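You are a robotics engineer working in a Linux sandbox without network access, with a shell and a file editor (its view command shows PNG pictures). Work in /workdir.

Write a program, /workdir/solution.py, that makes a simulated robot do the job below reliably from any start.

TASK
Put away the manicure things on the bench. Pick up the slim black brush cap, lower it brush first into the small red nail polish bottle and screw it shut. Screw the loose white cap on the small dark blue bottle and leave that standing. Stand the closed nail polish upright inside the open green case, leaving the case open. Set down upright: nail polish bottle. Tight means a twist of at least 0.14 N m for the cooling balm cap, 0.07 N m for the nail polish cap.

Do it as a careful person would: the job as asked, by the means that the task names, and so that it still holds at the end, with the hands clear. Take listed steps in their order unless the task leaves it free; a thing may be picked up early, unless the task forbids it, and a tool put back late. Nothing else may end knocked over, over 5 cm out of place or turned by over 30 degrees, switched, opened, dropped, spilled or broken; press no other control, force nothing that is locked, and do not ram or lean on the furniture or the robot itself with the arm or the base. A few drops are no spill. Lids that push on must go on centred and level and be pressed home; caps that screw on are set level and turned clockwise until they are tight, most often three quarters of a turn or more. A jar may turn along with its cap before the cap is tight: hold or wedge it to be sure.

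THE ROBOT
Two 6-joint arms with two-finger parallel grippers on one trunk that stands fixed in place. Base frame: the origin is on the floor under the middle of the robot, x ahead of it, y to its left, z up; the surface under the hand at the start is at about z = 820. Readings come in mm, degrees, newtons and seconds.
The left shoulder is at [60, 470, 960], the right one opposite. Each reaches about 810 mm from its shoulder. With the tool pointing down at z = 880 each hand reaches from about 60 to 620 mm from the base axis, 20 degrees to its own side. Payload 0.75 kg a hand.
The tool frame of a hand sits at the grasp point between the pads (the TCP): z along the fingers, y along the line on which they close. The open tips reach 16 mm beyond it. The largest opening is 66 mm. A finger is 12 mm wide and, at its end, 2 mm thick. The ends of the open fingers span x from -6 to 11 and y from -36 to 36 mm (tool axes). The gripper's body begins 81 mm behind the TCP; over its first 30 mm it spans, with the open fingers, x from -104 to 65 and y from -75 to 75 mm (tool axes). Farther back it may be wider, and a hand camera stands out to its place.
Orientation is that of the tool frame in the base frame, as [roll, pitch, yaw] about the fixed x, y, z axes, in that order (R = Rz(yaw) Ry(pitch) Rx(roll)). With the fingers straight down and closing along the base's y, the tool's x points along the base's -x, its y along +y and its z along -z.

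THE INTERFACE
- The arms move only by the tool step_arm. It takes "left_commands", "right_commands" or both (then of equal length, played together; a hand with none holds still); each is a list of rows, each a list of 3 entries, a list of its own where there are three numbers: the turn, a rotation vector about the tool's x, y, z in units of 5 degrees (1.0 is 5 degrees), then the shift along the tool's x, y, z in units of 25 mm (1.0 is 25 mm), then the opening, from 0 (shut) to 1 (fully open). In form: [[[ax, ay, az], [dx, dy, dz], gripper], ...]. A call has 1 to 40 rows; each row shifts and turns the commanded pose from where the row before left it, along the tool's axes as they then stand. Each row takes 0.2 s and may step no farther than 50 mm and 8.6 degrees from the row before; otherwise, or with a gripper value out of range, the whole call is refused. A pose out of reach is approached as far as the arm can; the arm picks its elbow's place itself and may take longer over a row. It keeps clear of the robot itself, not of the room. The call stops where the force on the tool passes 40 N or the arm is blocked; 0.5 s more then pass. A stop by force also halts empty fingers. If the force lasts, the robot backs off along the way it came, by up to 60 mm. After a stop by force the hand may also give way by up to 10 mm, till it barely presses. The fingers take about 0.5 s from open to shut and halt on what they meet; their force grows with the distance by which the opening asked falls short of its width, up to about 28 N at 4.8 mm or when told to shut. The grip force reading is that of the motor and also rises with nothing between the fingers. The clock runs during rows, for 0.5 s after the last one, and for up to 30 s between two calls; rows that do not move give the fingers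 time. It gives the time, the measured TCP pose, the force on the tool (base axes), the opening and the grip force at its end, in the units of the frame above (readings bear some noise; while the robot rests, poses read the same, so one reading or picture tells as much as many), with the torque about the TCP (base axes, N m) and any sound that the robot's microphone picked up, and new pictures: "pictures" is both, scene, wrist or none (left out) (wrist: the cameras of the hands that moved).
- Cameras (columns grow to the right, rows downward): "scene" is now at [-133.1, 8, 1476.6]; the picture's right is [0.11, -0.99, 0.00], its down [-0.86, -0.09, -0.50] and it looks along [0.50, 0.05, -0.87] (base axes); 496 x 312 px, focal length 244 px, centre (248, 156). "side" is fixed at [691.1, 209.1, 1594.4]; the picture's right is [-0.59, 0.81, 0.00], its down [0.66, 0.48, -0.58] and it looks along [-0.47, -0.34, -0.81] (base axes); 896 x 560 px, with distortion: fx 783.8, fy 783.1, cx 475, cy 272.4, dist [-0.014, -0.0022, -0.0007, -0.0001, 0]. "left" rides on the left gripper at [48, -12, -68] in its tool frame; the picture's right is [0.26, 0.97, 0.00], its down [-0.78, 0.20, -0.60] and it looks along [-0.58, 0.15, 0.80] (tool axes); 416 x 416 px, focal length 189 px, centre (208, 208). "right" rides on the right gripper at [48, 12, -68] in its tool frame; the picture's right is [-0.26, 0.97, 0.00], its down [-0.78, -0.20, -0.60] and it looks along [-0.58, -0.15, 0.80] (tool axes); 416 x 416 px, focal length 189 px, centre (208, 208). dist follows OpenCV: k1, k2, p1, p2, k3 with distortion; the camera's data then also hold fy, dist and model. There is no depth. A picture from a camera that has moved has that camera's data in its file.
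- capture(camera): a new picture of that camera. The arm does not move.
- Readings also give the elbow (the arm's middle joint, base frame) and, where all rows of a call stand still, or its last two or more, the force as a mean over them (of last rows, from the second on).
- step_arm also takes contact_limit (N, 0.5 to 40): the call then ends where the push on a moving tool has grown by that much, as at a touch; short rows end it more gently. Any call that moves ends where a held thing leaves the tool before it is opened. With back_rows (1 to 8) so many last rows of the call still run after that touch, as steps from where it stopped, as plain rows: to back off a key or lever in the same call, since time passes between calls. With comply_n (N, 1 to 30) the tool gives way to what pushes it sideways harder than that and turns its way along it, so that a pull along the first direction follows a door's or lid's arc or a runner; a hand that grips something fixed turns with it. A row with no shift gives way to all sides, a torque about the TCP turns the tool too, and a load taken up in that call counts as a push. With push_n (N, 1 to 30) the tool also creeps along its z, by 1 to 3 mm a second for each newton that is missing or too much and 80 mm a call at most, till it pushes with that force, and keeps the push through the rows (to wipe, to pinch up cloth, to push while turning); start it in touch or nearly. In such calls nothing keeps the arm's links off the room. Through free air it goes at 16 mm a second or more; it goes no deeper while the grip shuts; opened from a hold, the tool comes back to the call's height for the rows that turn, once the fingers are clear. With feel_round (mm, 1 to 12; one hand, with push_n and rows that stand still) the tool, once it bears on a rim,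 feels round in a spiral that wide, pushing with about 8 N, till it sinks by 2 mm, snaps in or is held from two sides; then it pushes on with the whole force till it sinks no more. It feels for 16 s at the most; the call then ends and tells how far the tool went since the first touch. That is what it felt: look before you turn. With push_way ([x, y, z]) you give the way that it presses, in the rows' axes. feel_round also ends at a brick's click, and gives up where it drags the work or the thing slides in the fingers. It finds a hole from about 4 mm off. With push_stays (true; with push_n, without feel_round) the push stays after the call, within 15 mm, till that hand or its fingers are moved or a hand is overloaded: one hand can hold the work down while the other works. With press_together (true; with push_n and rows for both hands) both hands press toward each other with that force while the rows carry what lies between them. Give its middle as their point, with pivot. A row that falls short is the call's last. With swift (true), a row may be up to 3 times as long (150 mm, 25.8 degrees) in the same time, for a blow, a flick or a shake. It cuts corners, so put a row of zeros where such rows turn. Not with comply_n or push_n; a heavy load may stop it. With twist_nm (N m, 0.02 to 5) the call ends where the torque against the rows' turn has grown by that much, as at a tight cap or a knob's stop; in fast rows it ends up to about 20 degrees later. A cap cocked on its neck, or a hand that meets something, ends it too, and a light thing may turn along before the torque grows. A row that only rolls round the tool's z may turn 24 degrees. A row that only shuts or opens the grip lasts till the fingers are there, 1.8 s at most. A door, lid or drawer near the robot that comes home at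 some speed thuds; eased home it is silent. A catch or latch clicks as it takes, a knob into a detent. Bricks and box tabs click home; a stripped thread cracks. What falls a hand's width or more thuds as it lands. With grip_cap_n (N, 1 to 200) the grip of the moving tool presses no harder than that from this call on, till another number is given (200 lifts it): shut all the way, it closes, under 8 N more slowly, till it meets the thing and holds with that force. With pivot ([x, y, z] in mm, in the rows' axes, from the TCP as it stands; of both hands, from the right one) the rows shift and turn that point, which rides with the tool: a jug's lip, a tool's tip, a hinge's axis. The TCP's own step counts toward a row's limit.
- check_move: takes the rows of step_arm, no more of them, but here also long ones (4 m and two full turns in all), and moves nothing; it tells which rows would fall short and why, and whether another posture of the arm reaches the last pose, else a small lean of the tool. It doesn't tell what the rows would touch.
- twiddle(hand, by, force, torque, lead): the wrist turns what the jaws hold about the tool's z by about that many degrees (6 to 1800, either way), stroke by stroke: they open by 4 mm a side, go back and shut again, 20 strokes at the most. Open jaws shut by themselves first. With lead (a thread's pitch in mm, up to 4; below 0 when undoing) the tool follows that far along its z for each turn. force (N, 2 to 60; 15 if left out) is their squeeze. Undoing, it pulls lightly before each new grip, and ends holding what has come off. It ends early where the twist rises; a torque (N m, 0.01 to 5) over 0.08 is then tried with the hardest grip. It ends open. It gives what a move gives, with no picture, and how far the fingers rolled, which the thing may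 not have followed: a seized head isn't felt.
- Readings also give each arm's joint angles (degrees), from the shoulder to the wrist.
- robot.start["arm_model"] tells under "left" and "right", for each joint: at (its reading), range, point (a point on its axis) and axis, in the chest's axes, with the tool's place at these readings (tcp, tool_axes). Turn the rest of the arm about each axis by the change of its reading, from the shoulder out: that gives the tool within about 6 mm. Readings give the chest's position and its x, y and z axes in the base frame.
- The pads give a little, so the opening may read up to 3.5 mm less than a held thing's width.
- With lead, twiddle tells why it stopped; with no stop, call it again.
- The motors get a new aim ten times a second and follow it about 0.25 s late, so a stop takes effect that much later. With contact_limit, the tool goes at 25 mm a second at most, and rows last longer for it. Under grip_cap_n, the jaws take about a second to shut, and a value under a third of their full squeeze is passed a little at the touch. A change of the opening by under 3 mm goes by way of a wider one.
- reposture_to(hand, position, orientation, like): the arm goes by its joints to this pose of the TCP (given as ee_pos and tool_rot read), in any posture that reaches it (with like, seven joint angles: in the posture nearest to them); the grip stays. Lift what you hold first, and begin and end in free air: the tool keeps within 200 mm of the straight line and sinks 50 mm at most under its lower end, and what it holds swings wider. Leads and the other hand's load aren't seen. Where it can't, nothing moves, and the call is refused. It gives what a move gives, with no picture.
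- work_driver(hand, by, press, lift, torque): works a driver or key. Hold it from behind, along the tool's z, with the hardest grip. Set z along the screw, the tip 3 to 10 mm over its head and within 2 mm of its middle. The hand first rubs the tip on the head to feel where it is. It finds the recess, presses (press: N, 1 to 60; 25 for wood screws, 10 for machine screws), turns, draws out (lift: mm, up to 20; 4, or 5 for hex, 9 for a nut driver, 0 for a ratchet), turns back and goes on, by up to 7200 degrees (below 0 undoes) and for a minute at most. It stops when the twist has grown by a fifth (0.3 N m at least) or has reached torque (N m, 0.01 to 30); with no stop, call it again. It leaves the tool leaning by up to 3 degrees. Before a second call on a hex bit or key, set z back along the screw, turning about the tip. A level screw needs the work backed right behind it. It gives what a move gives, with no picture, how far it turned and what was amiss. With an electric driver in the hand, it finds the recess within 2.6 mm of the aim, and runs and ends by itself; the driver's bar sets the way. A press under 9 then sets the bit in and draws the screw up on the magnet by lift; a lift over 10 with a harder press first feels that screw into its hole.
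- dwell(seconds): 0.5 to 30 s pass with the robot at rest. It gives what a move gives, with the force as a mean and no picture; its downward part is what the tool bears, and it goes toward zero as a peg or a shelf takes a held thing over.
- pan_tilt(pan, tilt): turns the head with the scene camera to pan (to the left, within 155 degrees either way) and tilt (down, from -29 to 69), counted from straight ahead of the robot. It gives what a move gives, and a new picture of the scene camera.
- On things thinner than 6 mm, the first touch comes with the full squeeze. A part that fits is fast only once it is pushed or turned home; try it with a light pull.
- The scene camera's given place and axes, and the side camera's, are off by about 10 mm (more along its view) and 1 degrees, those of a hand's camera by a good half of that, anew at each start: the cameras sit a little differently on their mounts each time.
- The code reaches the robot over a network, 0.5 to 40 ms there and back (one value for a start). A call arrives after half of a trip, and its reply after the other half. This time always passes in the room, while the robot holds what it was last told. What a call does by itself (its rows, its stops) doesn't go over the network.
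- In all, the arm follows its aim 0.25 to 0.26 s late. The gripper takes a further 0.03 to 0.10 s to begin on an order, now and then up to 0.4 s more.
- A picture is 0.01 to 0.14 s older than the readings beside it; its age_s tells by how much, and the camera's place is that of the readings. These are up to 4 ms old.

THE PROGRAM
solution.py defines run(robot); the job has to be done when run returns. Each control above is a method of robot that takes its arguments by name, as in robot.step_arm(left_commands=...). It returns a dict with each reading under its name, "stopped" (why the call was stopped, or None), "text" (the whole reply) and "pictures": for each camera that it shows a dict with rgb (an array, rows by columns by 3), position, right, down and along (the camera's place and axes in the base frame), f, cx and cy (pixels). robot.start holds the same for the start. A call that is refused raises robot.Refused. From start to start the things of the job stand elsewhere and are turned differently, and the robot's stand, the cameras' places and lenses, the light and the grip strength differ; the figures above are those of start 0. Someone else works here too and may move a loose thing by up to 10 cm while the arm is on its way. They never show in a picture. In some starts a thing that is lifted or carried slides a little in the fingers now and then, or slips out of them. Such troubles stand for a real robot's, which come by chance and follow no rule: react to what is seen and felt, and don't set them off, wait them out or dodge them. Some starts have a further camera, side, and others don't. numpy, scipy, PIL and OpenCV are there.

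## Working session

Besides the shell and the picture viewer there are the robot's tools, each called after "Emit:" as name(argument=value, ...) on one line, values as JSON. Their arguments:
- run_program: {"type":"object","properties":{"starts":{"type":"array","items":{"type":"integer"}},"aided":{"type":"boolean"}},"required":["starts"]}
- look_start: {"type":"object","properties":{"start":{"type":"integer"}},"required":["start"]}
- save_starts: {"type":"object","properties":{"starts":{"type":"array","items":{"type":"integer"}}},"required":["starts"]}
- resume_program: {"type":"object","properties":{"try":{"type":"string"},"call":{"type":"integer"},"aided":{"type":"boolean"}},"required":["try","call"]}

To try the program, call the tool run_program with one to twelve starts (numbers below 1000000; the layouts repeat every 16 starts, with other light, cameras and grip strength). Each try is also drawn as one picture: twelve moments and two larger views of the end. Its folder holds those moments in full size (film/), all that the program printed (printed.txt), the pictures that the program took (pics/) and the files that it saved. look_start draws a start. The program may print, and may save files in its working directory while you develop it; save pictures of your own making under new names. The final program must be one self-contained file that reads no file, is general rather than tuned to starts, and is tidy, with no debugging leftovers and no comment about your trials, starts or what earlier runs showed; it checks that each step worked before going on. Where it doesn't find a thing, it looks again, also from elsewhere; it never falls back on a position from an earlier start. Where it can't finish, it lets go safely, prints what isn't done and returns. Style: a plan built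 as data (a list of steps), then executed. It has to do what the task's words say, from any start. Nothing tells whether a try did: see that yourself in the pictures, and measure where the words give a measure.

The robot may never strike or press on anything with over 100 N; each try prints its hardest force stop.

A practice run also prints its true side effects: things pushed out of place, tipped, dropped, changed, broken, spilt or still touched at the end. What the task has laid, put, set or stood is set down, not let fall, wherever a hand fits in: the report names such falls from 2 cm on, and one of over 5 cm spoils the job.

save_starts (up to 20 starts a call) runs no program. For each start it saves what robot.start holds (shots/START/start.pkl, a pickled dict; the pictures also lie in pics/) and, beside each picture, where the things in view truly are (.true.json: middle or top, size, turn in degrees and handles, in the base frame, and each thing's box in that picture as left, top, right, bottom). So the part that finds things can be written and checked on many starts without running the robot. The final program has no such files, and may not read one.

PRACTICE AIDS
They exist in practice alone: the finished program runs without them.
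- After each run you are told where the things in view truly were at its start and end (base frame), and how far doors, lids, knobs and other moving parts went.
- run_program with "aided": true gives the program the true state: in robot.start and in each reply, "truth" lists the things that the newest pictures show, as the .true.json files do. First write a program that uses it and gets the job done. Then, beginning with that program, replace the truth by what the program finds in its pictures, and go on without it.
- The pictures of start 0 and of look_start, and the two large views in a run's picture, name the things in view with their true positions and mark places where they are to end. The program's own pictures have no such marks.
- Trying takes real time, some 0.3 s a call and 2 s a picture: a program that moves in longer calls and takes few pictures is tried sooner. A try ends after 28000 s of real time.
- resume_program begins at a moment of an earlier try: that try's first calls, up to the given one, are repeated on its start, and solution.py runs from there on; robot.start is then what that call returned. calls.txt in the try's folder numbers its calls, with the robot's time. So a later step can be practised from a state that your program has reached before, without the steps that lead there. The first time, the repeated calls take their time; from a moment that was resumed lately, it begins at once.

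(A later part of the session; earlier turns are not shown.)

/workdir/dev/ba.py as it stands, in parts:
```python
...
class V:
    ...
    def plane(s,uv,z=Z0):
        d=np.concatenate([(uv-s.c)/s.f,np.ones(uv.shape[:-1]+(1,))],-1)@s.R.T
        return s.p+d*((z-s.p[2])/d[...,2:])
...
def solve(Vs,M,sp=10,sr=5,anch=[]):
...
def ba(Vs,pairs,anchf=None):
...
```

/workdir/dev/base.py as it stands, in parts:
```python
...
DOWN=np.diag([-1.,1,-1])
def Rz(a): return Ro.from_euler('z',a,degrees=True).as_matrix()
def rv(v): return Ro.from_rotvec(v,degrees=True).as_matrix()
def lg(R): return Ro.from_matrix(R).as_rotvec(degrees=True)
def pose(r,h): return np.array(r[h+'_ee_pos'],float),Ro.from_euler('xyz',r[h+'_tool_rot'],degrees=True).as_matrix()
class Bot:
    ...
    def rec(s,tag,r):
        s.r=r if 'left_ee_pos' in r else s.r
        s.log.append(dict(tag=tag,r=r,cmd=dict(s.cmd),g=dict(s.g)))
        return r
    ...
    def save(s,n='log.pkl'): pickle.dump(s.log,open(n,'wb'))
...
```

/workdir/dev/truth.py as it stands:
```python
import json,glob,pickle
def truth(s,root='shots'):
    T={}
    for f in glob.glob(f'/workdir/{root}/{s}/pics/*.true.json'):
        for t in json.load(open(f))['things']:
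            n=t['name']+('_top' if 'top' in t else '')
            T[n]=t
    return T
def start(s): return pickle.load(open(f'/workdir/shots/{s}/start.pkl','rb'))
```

View /workdir/v/a.png

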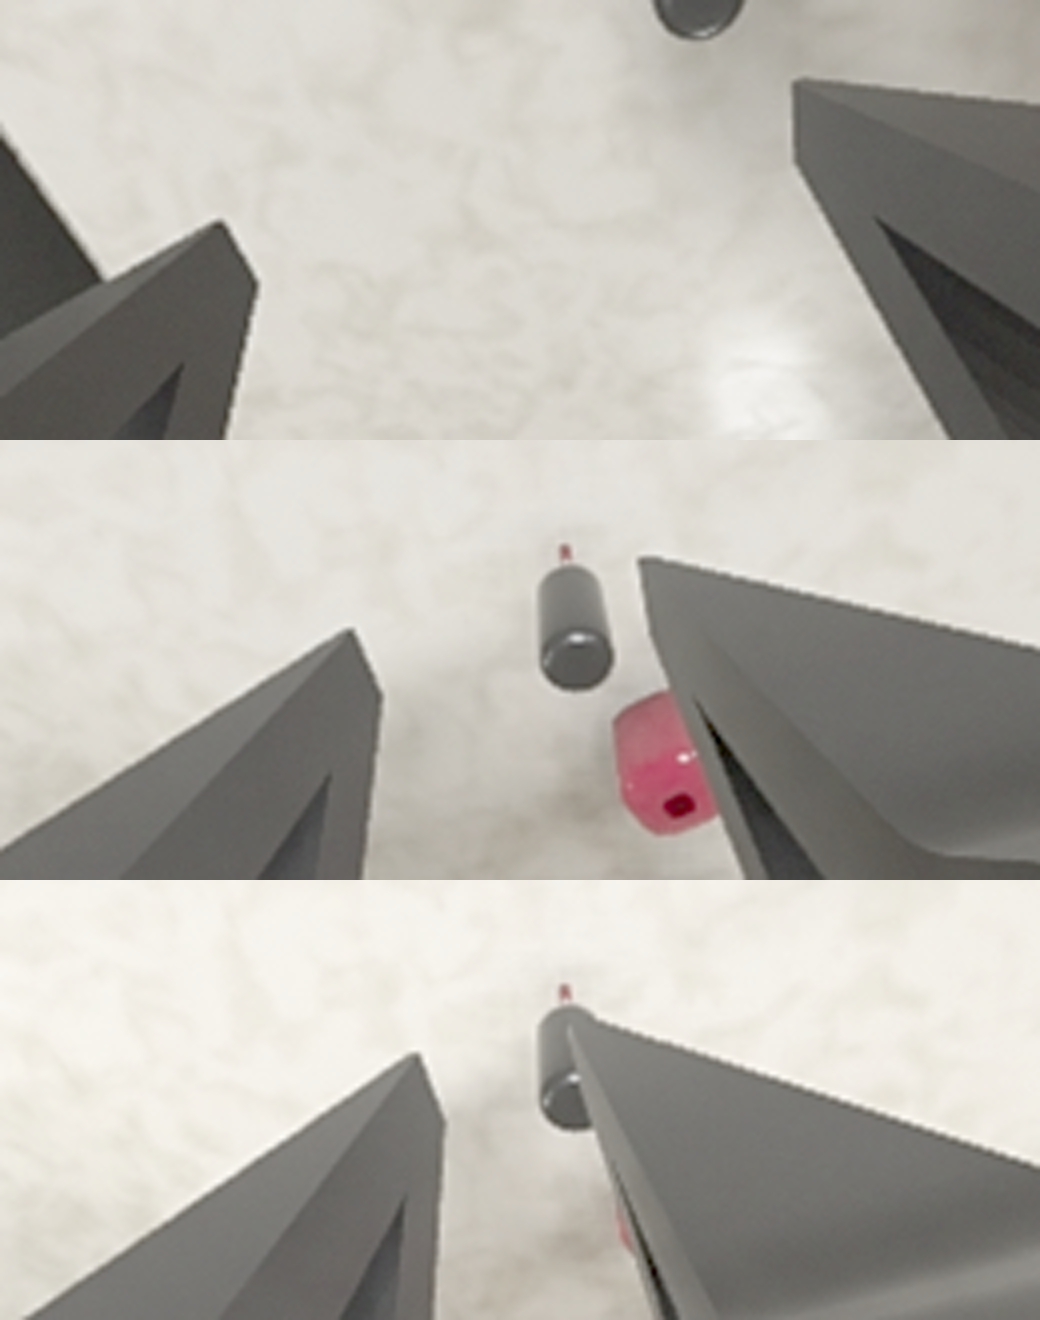

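```bash
cd /workdir; cat >> dev/base.py <<'E'
def go2(b,T,tag='',**kw):
    rows={h:b.rows(h,np.array(p,float),R,g,35,8) for h,(p,R,g) in T.items()}
    n=max(len(r) for r in rows.values())
    for h,(p,R,g) in T.items():
        rows[h]+=[[[0,0,0],[0,0,0],float(g)]]*(n+2-len(rows[h])); b.cmd[h]=(np.array(p,float),R); b.g[h]=g
    r=b.robot.step_arm(**{h+'_commands':rows[h] for h in rows},**kw)
    if r['stopped']: print('STOPPED',tag,r['stopped'])
    b.rec(tag,r)
    for h in T:
        e=np.linalg.norm(pose(r,h)[0]-b.cmd[h][0])
        if e>12: print('far',tag,h,e)
def tool(h,p,tilt,roll):
    hd=np.degrees(np.arctan2(p[1]-(470 if h=='left' else -470),p[0]-60))
    return Rz(hd)@rv([0,-tilt,0])@DOWN@Rz(roll)
E
cat > dev/e2.py <<'E'
def run(robot):
    b=Bot(robot); b.rec('start',robot.start)
    F=rv([0,-20,0])@DOWN
    for x,yr,yl,g in [(310,-320,70,1),(310,-200,200,1),(310,-70,330,1),(420,-90,330,1),(420,-210,200,1),(420,-320,80,1)]:
        go2(b,{'right':([x,yr,1030],F,g),'left':([x,yl,1030],F,g)},'survey',pictures='wrist')
    for roll,g in [(-110,1),(-60,.75),(0,.5),(60,.35),(110,1),(0,1)]:
        T={}
        for h,s in(('left',1),('right',-1)):
            p=[350,200*s,975]; T[h]=(p,tool(h,p,0,-s*roll),g)
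        go2(b,T,'roll',pictures='wrist')
    for x,y,z,tilt,roll in [(350,200,965,20,0),(400,200,965,40,0),(450,-20,965,40,0),(430,20,965,20,40),(330,40,960,0,-40),(300,200,960,0,30),(430,300,965,0,60),(300,330,965,0,0)]:
        T={}
        for h,s in(('left',1),('right',-1)):
            pass
        p=[x,-y,z]; go2(b,{'right':(p,tool('right',p,tilt,roll),1),'left':([300,330,1030],DOWN,1)},'misc',pictures='wrist')
    for x,y,z,tilt,roll in [(350,200,965,20,0),(400,200,965,40,0),(450,-20,965,40,0),(430,20,965,20,40),(330,40,960,0,-40),(300,200,960,0,30),(430,300,965,0,60),(300,330,965,0,0)]:
        p=[x,y,z]; go2(b,{'left':(p,tool('left',p,tilt,-roll),1)},'misc',pictures='wrist')
    b.save()
E
cat dev/base.py dev/e2.py > solution.py
```

```text
(no output)
```

Emit:
run_program(starts=[0,6,10,12,14])

```text
start 0: the program ran to its end; ended at 68 s after 28 calls; force stops 0; side effects: none; picture: runs/003_start0/film.png
truly, at the start (base frame, mm): nail polish bottle middle [462.0, -185.0, 837.0], turned -163.0 degrees; cooling balm bottle middle [430.0, -12.0, 854.0], turned -52.0 degrees; travel soap case top [339.0, 160.0, 823.0], turned 179.0 degrees; travel soap case lid middle [338.0, 108.0, 887.0], turned to 120.0 degrees (shut 0.0, open 140.0); travel soap case middle [339.0, 160.0, 838.0], turned 179.0 degrees; cooling balm cap middle [340.0, 0.0, 829.0], turned -90.0 degrees; hand soap pump middle [554.0, 250.0, 975.0], slid to -0.0 (shut 0.0, open 12.0); nail polish cap middle [400.0, -200.0, 850.0], turned -90.0 degrees; hand soap bottle middle [565.0, 250.0, 886.0], turned -90.0 degrees; mouthwash cap middle [555.0, 370.0, 982.0], turned -90.0 degrees; mouthwash bottle middle [555.0, 370.0, 904.0], turned -90.0 degrees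; lipstick cap middle [540.0, -270.0, 871.0], turned -90.0 degrees; wax pot middle [590.0, -72.0, 864.0], turned -110.0 degrees; nail tip stand middle [640.0, 155.0, 833.0], turned -90.0 degrees; makeup sponge middle [555.0, -200.0, 834.0]; lipstick middle [540.0, -270.0, 853.0], turned -90.0 degrees
truly, at the end (base frame, mm): nail polish bottle middle [462.0, -185.0, 837.0], turned -163.0 degrees; cooling balm bottle middle [430.0, -12.0, 854.0], turned -52.0 degrees; travel soap case top [339.0, 160.0, 823.0], turned 179.0 degrees; nail polish cap middle [400.0, -200.0, 850.0], turned -90.0 degrees; travel soap case middle [339.0, 160.0, 838.0], turned 179.0 degrees; travel soap case lid middle [338.0, 108.0, 887.0], turned to 120.0 degrees (shut 0.0, open 140.0); mouthwash cap middle [555.0, 370.0, 982.0], turned -90.0 degrees; lipstick cap middle [540.0, -270.0, 871.0], turned -90.0 degrees; hand soap pump middle [554.0, 250.0, 975.0], slid to -0.0 (shut 0.0, open 12.0); mouthwash bottle middle [555.0, 370.0, 904.0], turned -90.0 degrees; lipstick middle [540.0, -270.0, 853.0], turned -90.0 degrees; towel tongs middle [522.0, -455.0, 828.0], turned -90.0 degrees; hand soap bottle middle [565.0, 250.0, 886.0], turned -90.0 degrees; makeup sponge middle [555.0, -200.0, 834.0]; sprung arm of the tongs middle [549.0, -470.0, 828.0], turned to 12.0 degrees (shut 0.0, open 12.0); toothbrush middle [525.0, 534.0, 827.0], turned -86.0 degrees
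truly, parts that move: travel soap case lid turns from 0 (shut) to 140 (open) degrees: 120 at the start, 120 to 120 on the way, 120 at the end; hand soap pump slides from 0 (shut) to 12 (open) mm: -0 at the start, -0 to -0 on the way, -0 at the end; sprung arm of the tongs turns from 0 (shut) to 12 (open) degrees: 12 at the start, 12 to 12 on the way, 12 at the end; right bench drawer slides from 0 (shut) to 400 (open) mm: 0 at the start, 0 to 0 on the way, 0 at the end; toothbrush key slides from 0 (shut) to 3 (open) mm: -0 at the start, -0 to -0 on the way, -0 at the end; middle bench drawer slides from 0 (shut) to 400 (open) mm: 0 at the start, 0 to 0 on the way, 0 at the end; wax warmer dial turns from 0 (shut) to 180 (open) degrees: 0 at the start, 0 to 0 on the way, 0 at the end
far misc right 13.191664034533346

start 6: the program ran to its end; ended at 69 s after 28 calls; force stops 0; side effects: none; picture: runs/003_start6/film.png
truly, at the start (base frame, mm): nail polish bottle middle [339.0, -17.0, 837.0], turned 13.0 degrees; cooling balm bottle middle [538.0, 101.0, 854.0], turned 39.0 degrees; travel soap case top [376.0, 307.0, 823.0], turned -49.0 degrees; nail polish cap middle [400.0, -150.0, 850.0], turned -90.0 degrees; cooling balm cap middle [340.0, 50.0, 829.0], turned -90.0 degrees; lipstick cap middle [540.0, -220.0, 871.0], turned -90.0 degrees; travel soap case lid middle [415.0, 341.0, 887.0], turned to 120.0 degrees (shut 0.0, open 140.0); lipstick middle [540.0, -220.0, 853.0], turned -90.0 degrees; makeup sponge middle [555.0, -150.0, 834.0]; hand soap pump middle [554.0, 300.0, 975.0], slid to -0.0 (shut 0.0, open 12.0); travel soap case middle [376.0, 307.0, 838.0], turned -49.0 degrees; wax pot middle [590.0, -22.0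, 864.0], turned -110.0 degrees; mouthwash cap middle [555.0, 420.0, 982.0], turned -90.0 degrees; hand soap bottle middle [565.0, 300.0, 886.0], turned -90.0 degrees; face cream lid middle [680.0, -170.0, 866.0], turned -90.0 degrees; towel tongs middle [522.0, -405.0, 828.0], turned -90.0 degrees
truly, at the end (base frame, mm): nail polish bottle middle [339.0, -17.0, 837.0], turned 13.0 degrees; cooling balm bottle middle [538.0, 101.0, 854.0], turned 39.0 degrees; travel soap case top [376.0, 307.0, 823.0], turned -49.0 degrees; travel soap case lid middle [415.0, 341.0, 887.0], turned to 120.0 degrees (shut 0.0, open 140.0); travel soap case middle [376.0, 307.0, 838.0], turned -49.0 degrees; nail polish cap middle [400.0, -150.0, 850.0], turned -90.0 degrees; hand soap pump middle [554.0, 300.0, 975.0], slid to -0.0 (shut 0.0, open 12.0); mouthwash cap middle [555.0, 420.0, 982.0], turned -90.0 degrees; towel tongs middle [522.0, -405.0, 828.0], turned -90.0 degrees; mouthwash bottle middle [555.0, 420.0, 904.0], turned -90.0 degrees; hand soap bottle middle [565.0, 300.0, 886.0], turned -90.0 degrees; lipstick cap middle [540.0, -220.0, 871.0], turned -90.0 degrees; lipstick middle [540.0, -220.0, 853.0], turned -90.0 degrees; sprung arm of the tongs middle [549.0, -420.0, 828.0], turned to 12.0 degrees (shut 0.0, open 12.0); cooling balm cap middle [340.0, 50.0, 829.0], turned -90.0 degrees; right bench drawer middle [460.0, -348.0, 669.0], slid to 0.0 (shut 0.0, open 400.0)
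truly, parts that move: travel soap case lid turns from 0 (shut) to 140 (open) degrees: 120 at the start, 120 to 120 on the way, 120 at the end; hand soap pump slides from 0 (shut) to 12 (open) mm: -0 at the start, -0 to -0 on the way, -0 at the end; sprung arm of the tongs turns from 0 (shut) to 12 (open) degrees: 12 at the start, 12 to 12 on the way, 12 at the end; right bench drawer slides from 0 (shut) to 400 (open) mm: 0 at the start, 0 to 0 on the way, 0 at the end; toothbrush key slides from 0 (shut) to 3 (open) mm: -0 at the start, -0 to -0 on the way, -0 at the end; wax warmer dial turns from 0 (shut) to 180 (open) degrees: 0 at the start, 0 to 0 on the way, 0 at the end; middle bench drawer slides from 0 (shut) to 400 (open) mm: 0 at the start, 0 to 0 on the way, 0 at the end

start 10: the program ran to its end; ended at 69 s after 28 calls; force stops 0; side effects: none; picture: runs/003_start10/film.png
truly, at the start (base frame, mm): nail polish bottle middle [456.0, -208.0, 837.0], turned -121.0 degrees; cooling balm bottle middle [338.0, 62.0, 854.0], turned -95.0 degrees; travel soap case top [321.0, 280.0, 823.0], turned -39.0 degrees; nail polish cap middle [400.0, -200.0, 850.0], turned -90.0 degrees; cooling balm cap middle [340.0, 0.0, 829.0], turned -90.0 degrees; travel soap case lid middle [354.0, 320.0, 887.0], turned to 120.0 degrees (shut 0.0, open 140.0); hand soap pump middle [554.0, 250.0, 975.0], slid to -0.0 (shut 0.0, open 12.0); travel soap case middle [321.0, 280.0, 838.0], turned -39.0 degrees; lipstick cap middle [540.0, -270.0, 871.0], turned -90.0 degrees; makeup sponge middle [555.0, -200.0, 834.0]; lipstick middle [540.0, -270.0, 853.0], turned -90.0 degrees; wax pot middle [590.0, -72.0, 864.0], turned -110.0 degrees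; mouthwash cap middle [555.0, 370.0, 982.0], turned -90.0 degrees; hand soap bottle middle [565.0, 250.0, 886.0], turned -90.0 degrees; mouthwash bottle middle [555.0, 370.0, 904.0], turned -90.0 degrees; face cream lid middle [680.0, -220.0, 866.0], turned -90.0 degrees
truly, at the end (base frame, mm): nail polish bottle middle [456.0, -208.0, 837.0], turned -121.0 degrees; cooling balm bottle middle [338.0, 62.0, 854.0], turned -95.0 degrees; travel soap case top [321.0, 280.0, 823.0], turned -39.0 degrees; travel soap case lid middle [354.0, 320.0, 887.0], turned to 120.0 degrees (shut 0.0, open 140.0); travel soap case middle [321.0, 280.0, 838.0], turned -39.0 degrees; nail polish cap middle [400.0, -200.0, 850.0], turned -90.0 degrees; mouthwash cap middle [555.0, 370.0, 982.0], turned -90.0 degrees; lipstick cap middle [540.0, -270.0, 871.0], turned -90.0 degrees; mouthwash bottle middle [555.0, 370.0, 904.0], turned -90.0 degrees; hand soap pump middle [554.0, 250.0, 975.0], slid to -0.0 (shut 0.0, open 12.0); lipstick middle [540.0, -270.0, 853.0], turned -90.0 degrees; towel tongs middle [522.0, -455.0, 828.0], turned -90.0 degrees; hand soap bottle middle [565.0, 250.0, 886.0], turned -90.0 degrees; makeup sponge middle [555.0, -200.0, 834.0]; sprung arm of the tongs middle [548.0, -470.0, 828.0], turned to 12.0 degrees (shut 0.0, open 12.0); toothbrush middle [525.0, 534.0, 827.0], turned -86.0 degrees
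truly, parts that move: travel soap case lid turns from 0 (shut) to 140 (open) degrees: 120 at the start, 120 to 120 on the way, 120 at the end; hand soap pump slides from 0 (shut) to 12 (open) mm: -0 at the start, -0 to -0 on the way, -0 at the end; sprung arm of the tongs turns from 0 (shut) to 12 (open) degrees: 12 at the start, 12 to 12 on the way, 12 at the end; toothbrush key slides from 0 (shut) to 3 (open) mm: -0 at the start, -0 to -0 on the way, -0 at the end; middle bench drawer slides from 0 (shut) to 400 (open) mm: 0 at the start, 0 to 0 on the way, 0 at the end; right bench drawer slides from 0 (shut) to 400 (open) mm: 0 at the start, 0 to 0 on the way, 0 at the end; wax warmer dial turns from 0 (shut) to 180 (open) degrees: 0 at the start, 0 to 0 on the way, 0 at the end

start 12: the program ran to its end; ended at 69 s after 28 calls; force stops 0; side effects: none; picture: runs/003_start12/film.png
truly, at the start (base frame, mm): nail polish bottle middle [482.0, -19.0, 837.0], turned -114.0 degrees; cooling balm bottle middle [432.0, 70.0, 854.0], turned -112.0 degrees; travel soap case top [335.0, 241.0, 823.0], turned 16.0 degrees; travel soap case lid middle [321.0, 291.0, 887.0], turned to 120.0 degrees (shut 0.0, open 140.0); nail polish cap middle [400.0, -200.0, 850.0], turned -90.0 degrees; cooling balm cap middle [340.0, 0.0, 829.0], turned -90.0 degrees; travel soap case middle [335.0, 241.0, 838.0], turned 16.0 degrees; hand soap pump middle [554.0, 250.0, 975.0], slid to -0.0 (shut 0.0, open 12.0); hand soap bottle middle [565.0, 250.0, 886.0], turned -90.0 degrees; makeup sponge middle [555.0, -200.0, 834.0]; lipstick cap middle [540.0, -270.0, 871.0], turned -90.0 degrees; mouthwash cap middle [555.0, 370.0, 982.0], turned -90.0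 degrees; wax pot middle [590.0, -72.0, 864.0], turned -110.0 degrees; lipstick middle [540.0, -270.0, 853.0], turned -90.0 degrees; mouthwash bottle middle [555.0, 370.0, 904.0], turned -90.0 degrees; nail tip stand middle [640.0, 155.0, 833.0], turned -90.0 degrees
truly, at the end (base frame, mm): nail polish bottle middle [482.0, -19.0, 837.0], turned -114.0 degrees; cooling balm bottle middle [432.0, 70.0, 854.0], turned -112.0 degrees; travel soap case top [335.0, 241.0, 823.0], turned 16.0 degrees; travel soap case lid middle [321.0, 291.0, 887.0], turned to 120.0 degrees (shut 0.0, open 140.0); travel soap case middle [335.0, 241.0, 838.0], turned 16.0 degrees; nail polish cap middle [400.0, -200.0, 850.0], turned -90.0 degrees; mouthwash cap middle [555.0, 370.0, 982.0], turned -90.0 degrees; lipstick cap middle [540.0, -270.0, 871.0], turned -90.0 degrees; hand soap pump middle [554.0, 250.0, 975.0], slid to -0.0 (shut 0.0, open 12.0); mouthwash bottle middle [555.0, 370.0, 904.0], turned -90.0 degrees; lipstick middle [540.0, -270.0, 853.0], turned -90.0 degrees; towel tongs middle [522.0, -455.0, 828.0], turned -90.0 degrees; hand soap bottle middle [565.0, 250.0, 886.0], turned -90.0 degrees; makeup sponge middle [555.0, -200.0, 834.0]; sprung arm of the tongs middle [548.0, -470.0, 828.0], turned to 12.0 degrees (shut 0.0, open 12.0); toothbrush middle [525.0, 534.0, 827.0], turned -86.0 degrees
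truly, parts that move: travel soap case lid turns from 0 (shut) to 140 (open) degrees: 120 at the start, 120 to 120 on the way, 120 at the end; hand soap pump slides from 0 (shut) to 12 (open) mm: -0 at the start, -0 to -0 on the way, -0 at the end; sprung arm of the tongs turns from 0 (shut) to 12 (open) degrees: 12 at the start, 12 to 12 on the way, 12 at the end; toothbrush key slides from 0 (shut) to 3 (open) mm: -0 at the start, -0 to -0 on the way, -0 at the end; middle bench drawer slides from 0 (shut) to 400 (open) mm: 0 at the start, 0 to 0 on the way, 0 at the end; right bench drawer slides from 0 (shut) to 400 (open) mm: 0 at the start, 0 to 0 on the way, 0 at the end; wax warmer dial turns from 0 (shut) to 180 (open) degrees: 0 at the start, 0 to 0 on the way, 0 at the end

start 14: the program ran to its end; ended at 68 s after 28 calls; force stops 0; side effects: none; picture: runs/003_start14/film.png
truly, at the start (base frame, mm): nail polish bottle middle [391.0, -90.0, 837.0], turned -164.0 degrees; cooling balm bottle middle [485.0, 161.0, 854.0], turned -166.0 degrees; travel soap case top [435.0, 19.0, 823.0], turned 24.0 degrees; hand soap pump middle [554.0, 250.0, 975.0], slid to -0.0 (shut 0.0, open 12.0); nail polish cap middle [400.0, -200.0, 850.0], turned -90.0 degrees; travel soap case lid middle [414.0, 66.0, 887.0], turned to 120.0 degrees (shut 0.0, open 140.0); mouthwash cap middle [555.0, 370.0, 982.0], turned -90.0 degrees; hand soap bottle middle [565.0, 250.0, 886.0], turned -90.0 degrees; cooling balm cap middle [340.0, 0.0, 829.0], turned -90.0 degrees; travel soap case middle [435.0, 19.0, 838.0], turned 24.0 degrees; mouthwash bottle middle [555.0, 370.0, 904.0], turned -90.0 degrees; lipstick cap middle [540.0, -270.0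, 871.0], turned -90.0 degrees; toothbrush key middle [653.0, 285.0, 920.0], slid to -0.0 (shut 0.0, open 3.0); makeup sponge middle [555.0, -200.0, 834.0]; lipstick middle [540.0, -270.0, 853.0], turned -90.0 degrees; gel nail tip middle [640.0, 193.0, 849.0], turned -90.0 degrees
truly, at the end (base frame, mm): nail polish bottle middle [391.0, -90.0, 837.0], turned -164.0 degrees; cooling balm bottle middle [485.0, 161.0, 854.0], turned -166.0 degrees; travel soap case top [435.0, 19.0, 823.0], turned 24.0 degrees; nail polish cap middle [400.0, -200.0, 850.0], turned -90.0 degrees; mouthwash cap middle [555.0, 370.0, 982.0], turned -90.0 degrees; mouthwash bottle middle [555.0, 370.0, 904.0], turned -90.0 degrees; hand soap pump middle [554.0, 250.0, 975.0], slid to -0.0 (shut 0.0, open 12.0); lipstick cap middle [540.0, -270.0, 871.0], turned -90.0 degrees; lipstick middle [540.0, -270.0, 853.0], turned -90.0 degrees; hand soap bottle middle [565.0, 250.0, 886.0], turned -90.0 degrees; towel tongs middle [522.0, -455.0, 828.0], turned -90.0 degrees; travel soap case lid middle [414.0, 66.0, 887.0], turned to 120.0 degrees (shut 0.0, open 140.0); makeup sponge middle [555.0, -200.0, 834.0]; sprung arm of the tongs middle [549.0, -470.0, 828.0], turned to 12.0 degrees (shut 0.0, open 12.0); toothbrush middle [525.0, 534.0, 827.0], turned -86.0 degrees; right bench drawer middle [460.0, -398.0, 669.0], slid to 0.0 (shut 0.0, open 400.0)
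truly, parts that move: hand soap pump slides from 0 (shut) to 12 (open) mm: -0 at the start, -0 to -0 on the way, -0 at the end; travel soap case lid turns from 0 (shut) to 140 (open) degrees: 120 at the start, 120 to 120 on the way, 120 at the end; toothbrush key slides from 0 (shut) to 3 (open) mm: -0 at the start, -0 to -0 on the way, -0 at the end; sprung arm of the tongs turns from 0 (shut) to 12 (open) degrees: 12 at the start, 12 to 12 on the way, 12 at the end; straightener arm turns from -9 (shut) to 0 (open) degrees: -9 at the start, -9 to -9 on the way, -9 at the end; right bench drawer slides from 0 (shut) to 400 (open) mm: 0 at the start, 0 to 0 on the way, 0 at the end; middle bench drawer slides from 0 (shut) to 400 (open) mm: 0 at the start, 0 to 0 on the way, 0 at the end
far misc left 12.081390648431162
```

```bash
cd /workdir; cat > dev/a2.py <<'E'
import sys,time; sys.path.insert(0,'/workdir/dev')
from ba import *
from base import pose,lg
for s in [0,6,10,12,14]:
    L=pickle.load(open(f'runs/003_start{s}/log.pkl','rb'))
    Vs=[]
    for l in L[1:]:
        for h in('left','right'):
            if h in l['r']['pictures']:
                v=V(l['r']['pictures'][h]); v.h=h; v.tag=l['tag']; v.tp,v.tR=pose(l['r'],h); v.q=np.array(l['r'][h+'_joint angles']); v.w=l['r'][h+'_width']; Vs.append(v)
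    C=np.array([v.plane(np.array([208.,120]))[:2] for v in Vs]); pairs=set()
    for i in range(len(Vs)):
        d=np.linalg.norm(C-C[i],axis=1)
        for j in np.argsort(d)[1:7]: pairs.add((min(i,j),max(i,j)))
        for j in [j for j in np.argsort(d) if Vs[j].h!=Vs[i].h][:1]: pairs.add((min(i,j),max(i,j)))
    t=time.time(); M=ba(Vs,sorted(pairs)); print(s,time.time()-t)
    cnt=np.zeros(len(Vs),int)
    for i,j,a,b in M: cnt[[i,j]]+=len(a)
    print(cnt)
    pickle.dump((Vs,M),open(f'dev/ba{s}.pkl','wb'))
    if s==6:
        for v in Vs:
            if v.h=='right': print(v.tag,v.tp,'cam',v.tR.T@(v.p0-v.tp),'d',v.p-v.p0,'rot',lg(v.R@v.R0.T))
M=np.vstack([np.hstack([cv2.resize(v.rgb,(312,312),interpolation=cv2.INTER_AREA) for v in Vs[:12] if v.h==h]) for h in('left','right')])
cv2.imwrite('v/a.png',M[...,::-1])
E
python3 dev/a2.py
```

```text
search 28 pairs 189 / 219 pts 15816 rms px 0.20
search 5 pairs 197 / 219 pts 16962 rms px 0.16
search 3 pairs 198 / 219 pts 17273 rms px 0.15
0 44.298707008361816
[ 466  623  834 1104  936  527  510  398  570  425  471  392  344  810  358  820  444  922  368  790  499  702  570  783 1549  740 1636  133 1686  318 1692
  542 1690  272 1548  697 1546  541 1345  480  459  207  282  514  309  343  543  808]
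search 28 pairs 176 / 219 pts 14179 rms px 0.23
search 5 pairs 201 / 219 pts 15642 rms px 0.16
search 3 pairs 200 / 219 pts 16128 rms px 0.16
6 38.800604581832886
[ 658  527  855  963  657  541  314  434  436  451  485  338  695  741  713  737  569  660  653  579  552  631  762  819 1137  663 1299  172 1368  337 1367
  643 1361  289 1260  620 1258  492 1094  454  723  248  278  618  371  556  257  621]
survey [ 309.7 -318.5 1027.9] cam [ 47.52  12.7  -68.62] d [ 8.52 -0.83  4.48] rot [ 5.74  3.05 -7.6 ]
survey [ 308.2 -202.4 1031.8] cam [ 47.51  12.88 -68.88] d [ 8.64 -2.48  4.32] rot [ 4.56  3.94 -7.66]
survey [ 309.2  -72.4 1032.6] cam [ 47.61  12.46 -68.86] d [ 9.65 -2.99  4.04] rot [ 3.79  4.24 -7.2 ]
survey [ 417.1  -91.8 1034.3] cam [ 47.66  12.96 -68.78] d [11.67 -3.57  4.7 ] rot [ 4.87  3.87 -6.75]
survey [ 420.2 -207.9 1021.6] cam [ 47.61  12.5  -68.42] d [11.24 -2.78  4.52] rot [ 5.55  3.18 -7.56]
survey [ 421.2 -318.5 1023.2] cam [ 47.83  12.68 -68.76] d [11.95 -2.14  4.57] rot [ 6.37  2.27 -7.7 ]
roll [ 348.7 -202.2  978.4] cam [ 47.18  12.59 -68.38] d [-12.47  -8.07  -3.19] rot [ 3.45  3.95 -8.27]
roll [ 348.8 -201.6  978.1] cam [ 47.27  13.   -68.73] d [-8.29  1.54 -2.02] rot [ 3.72  3.78 -8.27]
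roll [ 348.5 -201.7  977.9] cam [ 47.79  12.88 -68.49] d [3.88 4.53 1.98] rot [ 3.66  3.44 -8.31]
roll [ 349.  -201.3  978.1] cam [ 47.91  12.51 -68.6 ] d [12.58 -4.62  3.82] rot [ 3.36  3.25 -8.27]
roll [ 349.1 -201.1  978.2] cam [ 47.8   12.33 -68.57] d [ 10.92 -15.34   2.89] rot [ 3.14  3.49 -8.28]
roll [ 349.2 -200.1  978. ] cam [ 47.88  13.03 -68.85] d [4.1  4.43 1.88] rot [ 3.64  3.46 -8.31]
misc [ 349.5 -199.6  959.5] cam [ 47.68  13.1  -68.49] d [4.65 4.17 5.13] rot [ 4.9   4.51 -8.64]
misc [ 399.7 -199.   961.3] cam [ 47.07  12.84 -68.59] d [7.61 0.18 7.99] rot [ 6.53  5.15 -8.2 ]
misc [449.8  16.8 968.1] cam [ 47.05  12.82 -68.67] d [6.25 0.74 8.26] rot [ 5.57  6.65 -6.89]
misc [427.7 -20.1 968.1] cam [ 47.78  12.86 -68.66] d [12.63 -1.07  7.89] rot [ 4.29  5.37 -7.26]
misc [330.8 -40.2 949.6] cam [ 47.33  12.78 -68.79] d [-6.41  1.67 -0.21] rot [ 2.43  4.32 -7.69]
misc [ 299.4 -199.4  954.5] cam [ 47.69  12.78 -68.67] d [7.71 2.35 2.85] rot [ 3.03  3.41 -8.78]
misc [ 428.5 -298.9  966.6] cam [ 47.84  12.55 -68.54] d [14.41 -9.02  3.3 ] rot [ 4.29  2.14 -8.37]
misc [ 301.2 -328.9  961.6] cam [ 47.84  12.73 -68.56] d [5.86 5.42 1.41] rot [ 4.18  2.45 -8.85]
search 28 pairs 199 / 219 pts 14413 rms px 0.21
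search 5 pairs 201 / 219 pts 15314 rms px 0.16
search 3 pairs 202 / 219 pts 15712 rms px 0.16
10 35.86707782745361
[ 613  658  690 1183  598  627  414  468  492  428  507  411  455  894  484  820  417  854  395  790  363  746  612 1008 1081  794 1233  140 1235  338 1214
  758 1231  369 1140  705 1094  536  979  487  648  242  306  577  353  364  311  362]
search 28 pairs 185 / 220 pts 13024 rms px 0.19
search 5 pairs 204 / 220 pts 15079 rms px 0.15
search 3 pairs 205 / 220 pts 15611 rms px 0.15
12 35.12200140953064
[ 534  560  685  998  810  487  488  348  546  395  443  362  461  821  522  740  523  650  295  639  428  666  510  805 1232  666 1349  188 1451  300 1446
  489 1459  304 1336  603 1338  486 1165  370  634  218  344  481  266  344  422  615]
search 28 pairs 180 / 219 pts 16589 rms px 0.20
search 5 pairs 191 / 219 pts 17658 rms px 0.15
search 3 pairs 191 / 219 pts 18084 rms px 0.15
14 40.582576513290405
[ 281  661  917 1097  958  398  455  379  413  481  261  461  594  852  602  876  619  895  631  799  662  779  812  900 1536  770 1791  169 1853   53 1857
  239 1699  213 1463  697 1696  618 1840  496  651  120  335  275  173  561  466  814]
```

View /workdir/v/a.png

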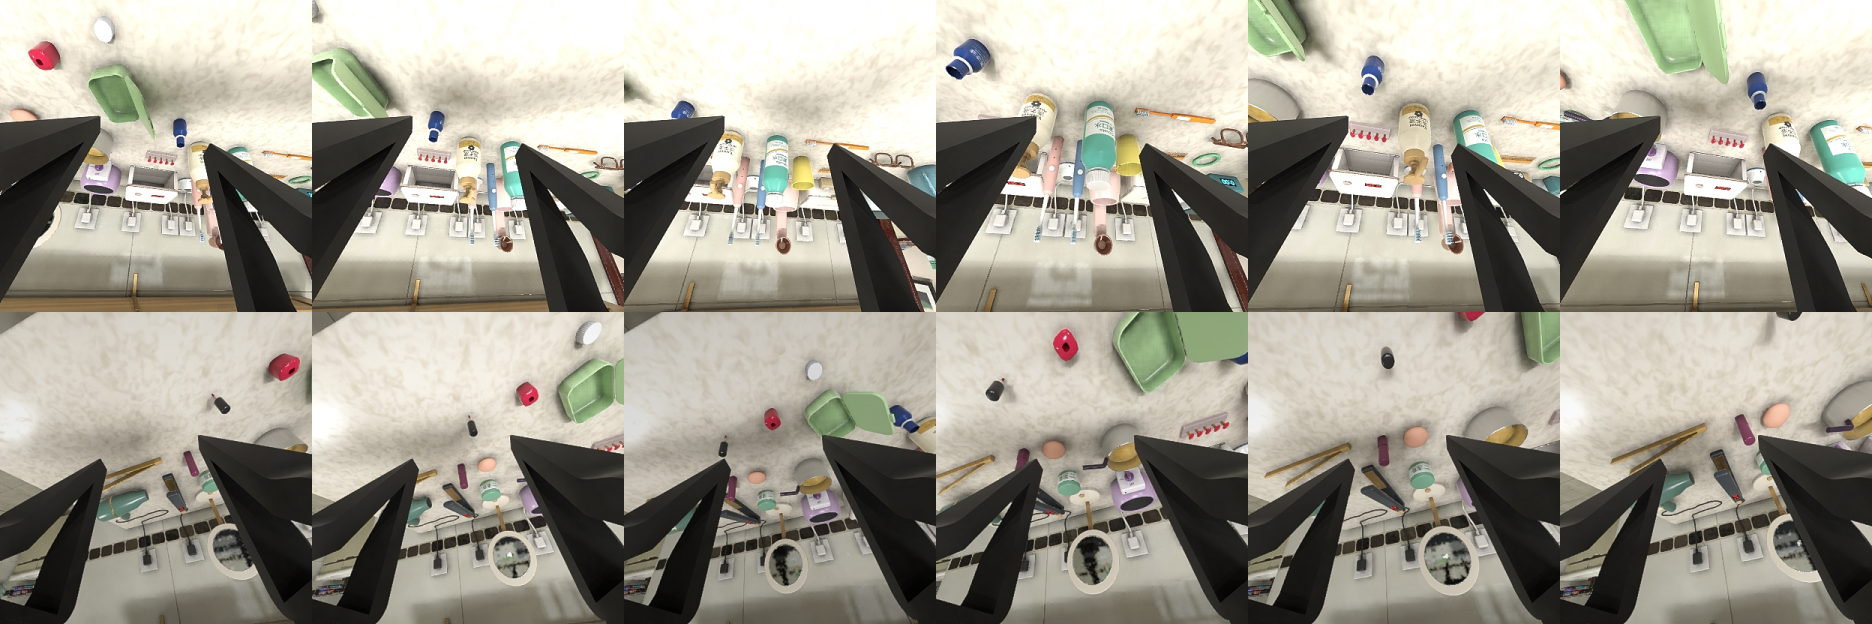

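```bash
cd /workdir; cat > dev/a3.py <<'E'
import sys,time; sys.path.insert(0,'/workdir/dev')
from ba import *
from base import pose,lg,rv
from truth import start
from scipy.ndimage import map_coordinates
NOM={}
for h,s in(('left',-1),('right',1)):
    al=np.array([-.5764,-s*.1527,.8027]); ri=np.array([-s*.256,.9667,0]); 
    NOM[h]=(np.array([47.6,s*12.6,-68.3]),Ro.from_matrix(np.c_[ri,np.cross(al,ri),al]).as_matrix())
# finger: tip x0,x1 ; C end x at z=-20 ; A start (x,t), A end (x,t) at z=-8 ; yoff
F0=np.array([-4.5,4.5,-17,4.5,1.5,9,16,0,0,0.])
def segs(F,w):
    out=[]
    for s in(-1,1):
        y=lambda t:s*(w/2+t+F[7])
        out+=[(s,[F[5],y(F[6]),-8],[F[3],y(F[4]),16]),(s,[F[1],y(0),16],[F[0],y(F[9]),16]),(s,[F[0],y(F[9]),16],[F[2],y(F[8]),-20])]
    return out
def prj(c,h,P):
    p,R=NOM[h]; q=(np.array(P)-p-c[:3])@(rv(c[3:])@R); return q[...,:2]/q[...,2:]*188.9+207.5
def samples(F,c,h,w):
    U=[];N=[]
    for s,a,b in segs(F,w):
        ua,ub=prj(c,h,[a,b]); t=ub-ua; n=np.array([t[1],-t[0]])*(-s)/np.linalg.norm(t)
        k=np.linspace(.2,.8,6) if a[2]==b[2] else np.linspace(.08,.92,14)
        U.append(ua+k[:,None]*t); N.append(np.tile(n,(len(k),1)))
    return np.vstack(U),np.vstack(N)
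def edges(g,U,N,R):
    t=np.arange(-R-2,R+2.01,.25); P=U[:,None]+t[:,None]*N[:,None]
    v=map_coordinates(g,[P[...,1],P[...,0]],order=1,mode='nearest')
    d=(v[:,8:]-v[:,:-8]); tt=t[4:-4]; dark=v[:,:-8]<70
    k=np.argmax((d*dark)[:,4:-4],1)+4; i=np.arange(len(U))
    W=np.maximum(d-.5*d[i,k][:,None],0)*(abs(np.arange(len(tt))-k[:,None])<=8)
    return U+N*((W*tt).sum(1)/(W.sum(1)+1e-9))[:,None],(d*dark)[i,k]>50
G=[]
for s in [0,6,10,12,14]:
    Vs,M=pickle.load(open(f'dev/ba{s}.pkl','rb'))
    for h in('left','right'): G.append((s,h,[(v.rgb.mean(2),v.w) for v in Vs if v.h==h and v.tag=='roll']))
for s in range(16):
    if s in [0,6,10,12,14]: continue
    d=start(s)
    for h in('left','right'): G.append((s,h,[(d['pictures'][h]['rgb'].mean(2),d[h+'_width'])]))
F=F0.copy(); C=np.zeros((len(G),6))
for k,(s,h,ims) in enumerate(G):
    g,w=ims[0]; best=None
    for dx in np.arange(-14,15,1.):
        for dy in np.arange(-14,15,1.):
            for dz in(-8,-4,0,4,8):
                c=np.array([dx,dy,dz,0,0,0]); u=prj(c,h,[[0,-33,16],[0,33,16]])
                if best is None: U0,N0=samples(F,c*0,h,w); u0=prj(c*0,h,[[0,-33,16],[0,33,16]]); best=(-1,c)
                U=U0+np.repeat(u-u0,len(U0)//2,0); a=(U+3*N0).astype(int); b=(U-3*N0).astype(int)
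                sc=(g[a[:,1],a[:,0]]>80).mean()+(g[b[:,1],b[:,0]]<80).mean()
                if sc>best[0]: best=(sc,c)
    C[k]=best[1]
for R in(8,6,4,3,2,2):
    obs=[[ (w,)+edges(g,*samples(F,C[k],h,w),R) for g,w in ims] for k,(s,h,ims) in enumerate(G)]
    def res(x,one=None):
        Fx=x[:10]; r=[(Fx-F0)/np.array([3,3,9,1,3,1,9,.3,.05,.05])]
        for k,(s,h,ims) in enumerate(G):
            c=x[10+6*k:16+6*k]; r.append(c/np.array([4,4,4,.4,.4,.4]))
            for w,E,ok in obs[k]:
                U,N=samples(Fx,c,h,w); r.append(((E-U)*N).sum(1)*ok/.5)
        return np.concatenate(r)
    x=np.r_[F,C.ravel()]
    for it in range(2):
        r=res(x); J=np.zeros((len(r),len(x))); own=np.concatenate([np.full(10,-1)]+[np.full(6+68*len(G[k][2]),k) for k in range(len(G))])
        for j in range(10): e=x.copy(); e[j]+=1e-4; J[:,j]=(res(e)-r)/1e-4
        for j in range(6):
            e=x.copy(); e[10+j::6]+=1e-4; d=(res(e)-r)/1e-4; m=own>=0; J[np.where(m)[0],10+6*own[m]+j]=d[m]
        w=1/(1+(r/(R/2))**2); w[:10]=1; x=x-np.linalg.solve(J.T@(J*w[:,None]),J.T@(w*r))
    F=x[:10]; C=x[10:].reshape(-1,6); r=res(x); print(R,F,'med',np.median(abs(r))*.5)
print(C[:10]); print(C.mean(0),C.std(0))
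k=1
for w,E,ok in obs[k]:
    U,N=samples(F,C[k],G[k][1],w); e=((E-U)*N).sum(1); print(w,[round(float(np.median(x)),2) for x in np.split(e,[14,20,34,48,54])],ok.mean())
pickle.dump((F,{(s,h):(NOM[h][0]+c[:3],rv(c[3:])@NOM[h][1]) for (s,h,_),c in zip(G,C)}),open('dev/he.pkl','wb'))
E
python3 dev/a3.py
```

```text
8 [ -5.37  39.6  -14.97   4.91   0.12  10.18   9.43   1.22   1.22  -0.64] med 0.11452319095922081
6 [ -5.67   5.61 -14.45   5.67  -0.08  11.11   8.63   1.92   0.76  -0.7 ] med 0.07125858425815476
4 [ -5.75  24.77 -14.85   4.66  -0.26  10.07   8.53   1.63   0.93  -0.68] med 0.10392490691207208
3 [ -5.88  13.   -14.1    4.68  -0.48  10.24   7.87   1.75   0.63  -0.52] med 0.07492522628615406
2 [ -6.21  11.58 -13.97   4.35  -0.38   9.98   7.75   1.66   0.51  -0.37] med 0.08556738138210307
2 [ -6.17  11.4  -13.88   4.35  -0.31  10.01   7.77   1.62   0.5   -0.36] med 0.08413184756217712
[[-10.62   1.75   3.7    1.08  -0.57  -0.69]
 [ -4.62  -2.5    3.7   -1.66   0.64  -0.55]
 [ -0.99   3.81   3.03   0.11   0.96   0.25]
 [-11.31  -0.69  -0.42  -1.35  -0.76   0.25]
 [ -8.15   4.31   3.32   0.3   -0.61  -0.35]
 [  0.71  -6.83  -5.35  -0.66   0.97   0.47]
 [ -3.83   1.98 -13.48   1.52   0.39  -0.19]
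 [ -8.53   2.92  -4.5   -2.01  -0.64  -1.55]
 [ -6.82   3.43   4.31   1.38   0.65   0.34]
 [ -1.31   2.32  -2.63  -1.54   0.74  -0.62]]
[-3.32  0.68 -3.39 -0.16 -0.01 -0.12] [4.84 3.07 6.46 1.43 0.5  0.68]
66.1 [-0.07, -0.12, -0.0, 0.01, -0.39, 0.04] 0.7352941176470589
49.9 [0.03, -0.58, -0.07, 0.06, 0.16, -0.05] 0.8382352941176471
32.8 [0.17, 0.02, -0.5, 0.12, 0.35, 0.1] 0.8382352941176471
23.3 [-0.17, 0.47, 0.12, -0.19, -1.78, -1.58] 0.5441176470588235
66.1 [-0.09, -0.66, -0.0, -0.01, -0.36, 0.15] 0.8529411764705882
66.1 [0.06, -0.55, 0.18, -0.11, -0.39, 0.03] 0.9117647058823529
```

```bash
cd /workdir; cat > dev/a4.py <<'E'
import sys,time; sys.path.insert(0,'/workdir/dev')
from ba import *
from base import pose,lg,rv
from truth import start
NOM={}
for h,s in(('left',-1),('right',1)):
    al=np.array([-.5764,-s*.1527,.8027]); ri=np.array([-s*.256,.9667,0]); 
    NOM[h]=(np.array([47.6,s*12.6,-68.3]),Ro.from_matrix(np.c_[ri,np.cross(al,ri),al]).as_matrix())
def axes(am,q):
    R=np.eye(3); t=np.array([0,0,960.]); out=[]
    for j in (0,1,3,4,5,6):
        p=R@am['point'][j]+t; a=R@am['axis'][j]; a/=np.linalg.norm(a); out.append((p,a))
        D=rv(a*(q[j]-am['at'][j])); R=D@R; t=D@(t-p)+p
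    return out
def torques(v):
    A=v.A; m=[(1,.79,(A[1][0]*.35+A[2][0]*.65)),(2,.32,A[2][0]+(A[4][0]-A[2][0])*.35),(3,.41,A[2][0]+(A[4][0]-A[2][0])*.84),(4,.115,v.tp-v.tR[:,2]*153),(5,.6,v.tp+v.tR@[-24,0,-90])]
    return np.array([sum(np.cross(c-p,[0,0,-9.81e-3*k])@a for i,k,c in m if i>=j) for j,(p,a) in enumerate(A)])
def model(v,x,mode):
    p,R=v.tp.copy(),v.tR.copy(); d=x[6:12]+x[12:18]*v.tau
    R=R@rv(x[18:21])
    for (o,a),e in list(zip(v.A,d))[::-1]:
        D=rv(a*e); p=D@(p-o)+o; R=D@R
    cp,cR=NOM[v.h]; return p+R@(cp+x[:3])+x[21:24],R@rv(x[3:6])@cR
for s in [0,6,10,12,14]:
    Vs,M=pickle.load(open(f'dev/ba{s}.pkl','rb')); am=start(s)['arm_model']
    for v in Vs: v.A=axes(am[v.h],v.q); v.tau=torques(v)
    sg=np.r_[[5]*3,[5]*3,[3]*6,[1]*6,[1e-3]*3,[1e-3]*3]
    def res(X):
        g=X[48:]; r=[X[:48]/np.r_[sg,sg],g/[20,20,20,3,3]]
        for v in Vs:
            p,R=model(v,X[:24] if v.h=='left' else X[24:48],0); c=np.array([350,0,820.])
            Z=rv([0,0,g[3]]); pv=Z@(v.p-c)*(1+g[4]/100)+c+g[:3]
            r+=[(pv-p)/.5,lg(Z@v.R@R.T)/.1]
        return np.concatenate(r)
    S=least_squares(res,np.zeros(53),loss='soft_l1',max_nfev=15); r=S.fun[53:].reshape(-1,6)*([.5]*3+[.1]*3)
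    print(s,'rms',r.std(0),'gauge',S.x[48:])
    for k in(0,24): x=S.x[k:]; print('   he',x[:6],'off',x[6:12],'flex',x[12:18])
E
python3 dev/a4.py
```

```text
0 rms [2.27 2.02 1.12 0.08 0.09 0.13] gauge [ 0.52 -1.45  1.52  0.34 -1.86]
   he [-3.98  0.27  1.96 -0.04 -0.15 -3.29] off [ 0.79 -0.64  1.23 -1.13 -2.17  3.92] flex [-0.    0.02  0.01 -0.34 -0.31  0.03]
   he [-2.13 -0.58  1.74 -0.44  0.72  0.06] off [-0.02  0.75  0.43  0.57  0.8   0.05] flex [-0.   -0.06 -0.06 -0.6  -0.43  0.  ]
6 rms [4.42 2.97 1.36 0.63 0.43 0.41] gauge [ 0.17  0.07  0.09  0.12 -0.21]
   he [ 0.33  0.21  0.14 -0.91  0.11  0.65] off [ 0.65 -0.33  0.11 -0.89 -0.16 -0.9 ] flex [-0.    0.08  0.28 -0.02 -0.02 -0.  ]
   he [-0.49  0.08  0.09 -1.2   0.79  2.89] off [-2.32  0.36  0.05  3.71  0.37  3.06] flex [-0.   -0.01 -0.23  0.11 -0.06  0.01]
10 rms [0.48 0.46 0.25 0.06 0.08 0.08] gauge [ 0.02  0.51  0.94 -0.39 -0.08]
   he [-5.37  2.41  2.76 -0.3  -0.2  -1.64] off [-0.17 -0.02  1.06 -0.39  0.63  0.82] flex [ 0.    0.   -0.14 -0.77 -0.5  -0.01]
   he [ 3.48 -3.62 -0.98  0.02  0.29  2.85] off [-0.07 -0.11 -0.6   1.28  0.6  -0.89] flex [-0.    0.02  0.1   0.43  0.07 -0.03]
12 rms [0.34 0.3  0.28 0.06 0.06 0.04] gauge [ 4.22  3.72 -1.94  0.39  0.78]
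   he [-0.89 -0.14 -8.58  0.51  0.31 -0.73] off [ 0.08  0.15 -0.58 -0.97 -0.14  0.97] flex [-0.   -0.    0.08  0.35  0.04  0.05]
   he [-5.69  4.57 -0.88 -0.2  -0.48 -2.43] off [ 0.77  0.33  0.26 -1.66 -2.4   2.6 ] flex [ 0.   -0.   -0.01  0.22 -0.06 -0.04]
14 rms [2.13 2.36 1.01 0.07 0.12 0.11] gauge [-0.33  1.04  0.43 -1.18 -0.52]
   he [-1.75  0.46  1.    0.44  0.84  0.46] off [ 0.56  0.9   0.49 -3.37  0.31 -0.45] flex [ 0.   -0.01 -0.06 -0.41 -0.44 -0.01]
   he [0.28 0.9  0.11 0.05 0.27 0.55] off [-1.41 -0.48  0.14  4.83 -0.38  1.22] flex [-0.   -0.03  0.12  0.33 -0.21  0.01]
```

```bash
cd /workdir; sed -i "s/,loss='soft_l1',max_nfev=15/,method='lm'/; s/sg=np.r_\[\[5\]\*3,\[5\]\*3/sg=np.r_[[5]*3,[.5]*3/" dev/a4.py; python3 dev/a4.py
```

```text
0 rms [0.29 0.27 0.26 0.06 0.06 0.05] gauge [ 4.17 -6.33  0.92 -0.17 -1.86]
   he [-8.49  0.81  7.49  0.   -0.11 -0.16] off [ 1.13 -0.29 -0.11 -1.21 -1.34  6.84] flex [ 0.    0.01  0.04  0.2  -0.02  0.23]
   he [-1.95 -0.53  7.39 -0.45  0.62  0.01] off [-0.68 -0.14 -0.15  0.56  1.56 -0.06] flex [ 0.   -0.01  0.07 -0.   -0.15  0.01]
6 rms [0.38 0.28 0.32 0.07 0.06 0.05] gauge [ 1.57  4.47  2.89 -0.52 -0.85]
   he [ 2.39  2.42  5.23 -0.77  0.36  0.06] off [ 0.21  0.2  -0.73 -0.97  0.91 -2.65] flex [ 0.    0.03  0.08 -0.1  -0.29  0.01]
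   he [-9.    0.97  1.41 -0.1  -0.27  0.14] off [-1.76 -0.35  0.15  5.11  0.54  5.78] flex [-0.    0.01 -0.07 -0.27 -0.08  0.21]
10 rms [0.24 0.17 0.18 0.05 0.05 0.03] gauge [ 0.97  0.31  1.07 -0.39 -0.07]
   he [-5.62  3.77  5.93 -0.28 -0.34 -0.08] off [-0.2   0.01  0.   -0.4   1.27  2.32] flex [ 0.   -0.   -0.01 -0.07 -0.18 -0.07]
   he [ 4.4  -6.12 -1.8   0.01  0.4   0.1 ] off [-0.2   0.19 -0.89  1.29  0.55  1.76] flex [-0.    0.    0.15 -0.2  -0.3  -0.09]
12 rms [0.29 0.28 0.24 0.05 0.05 0.04] gauge [ 4.04  3.93 -0.77  0.41  0.73]
   he [-0.78  0.41 -9.52  0.49  0.34 -0.05] off [ 0.09  0.08 -0.12 -0.96 -0.15  1.68] flex [-0.    0.   -0.04  0.18  0.05  0.11]
   he [-6.33  6.58 -0.86 -0.17 -0.43 -0.06] off [ 0.79  0.2   0.16 -1.63 -2.23  0.21] flex [ 0.    0.   -0.01 -0.1  -0.21 -0.01]
14 rms [0.43 0.28 0.46 0.06 0.08 0.06] gauge [-2.47  6.    2.35 -1.13 -1.  ]
   he [-4.36  2.15  6.47  0.42  0.73  0.03] off [ 0.8  -0.36  0.64 -3.34  1.26 -0.68] flex [ 0.    0.04 -0.06  0.09 -0.25  0.04]
   he [1.54 5.13 1.82 0.09 0.3  0.02] off [-1.19 -0.54  0.28  4.85 -0.01  1.91] flex [ 0.   -0.02 -0.06  0.12  0.04  0.52]
```

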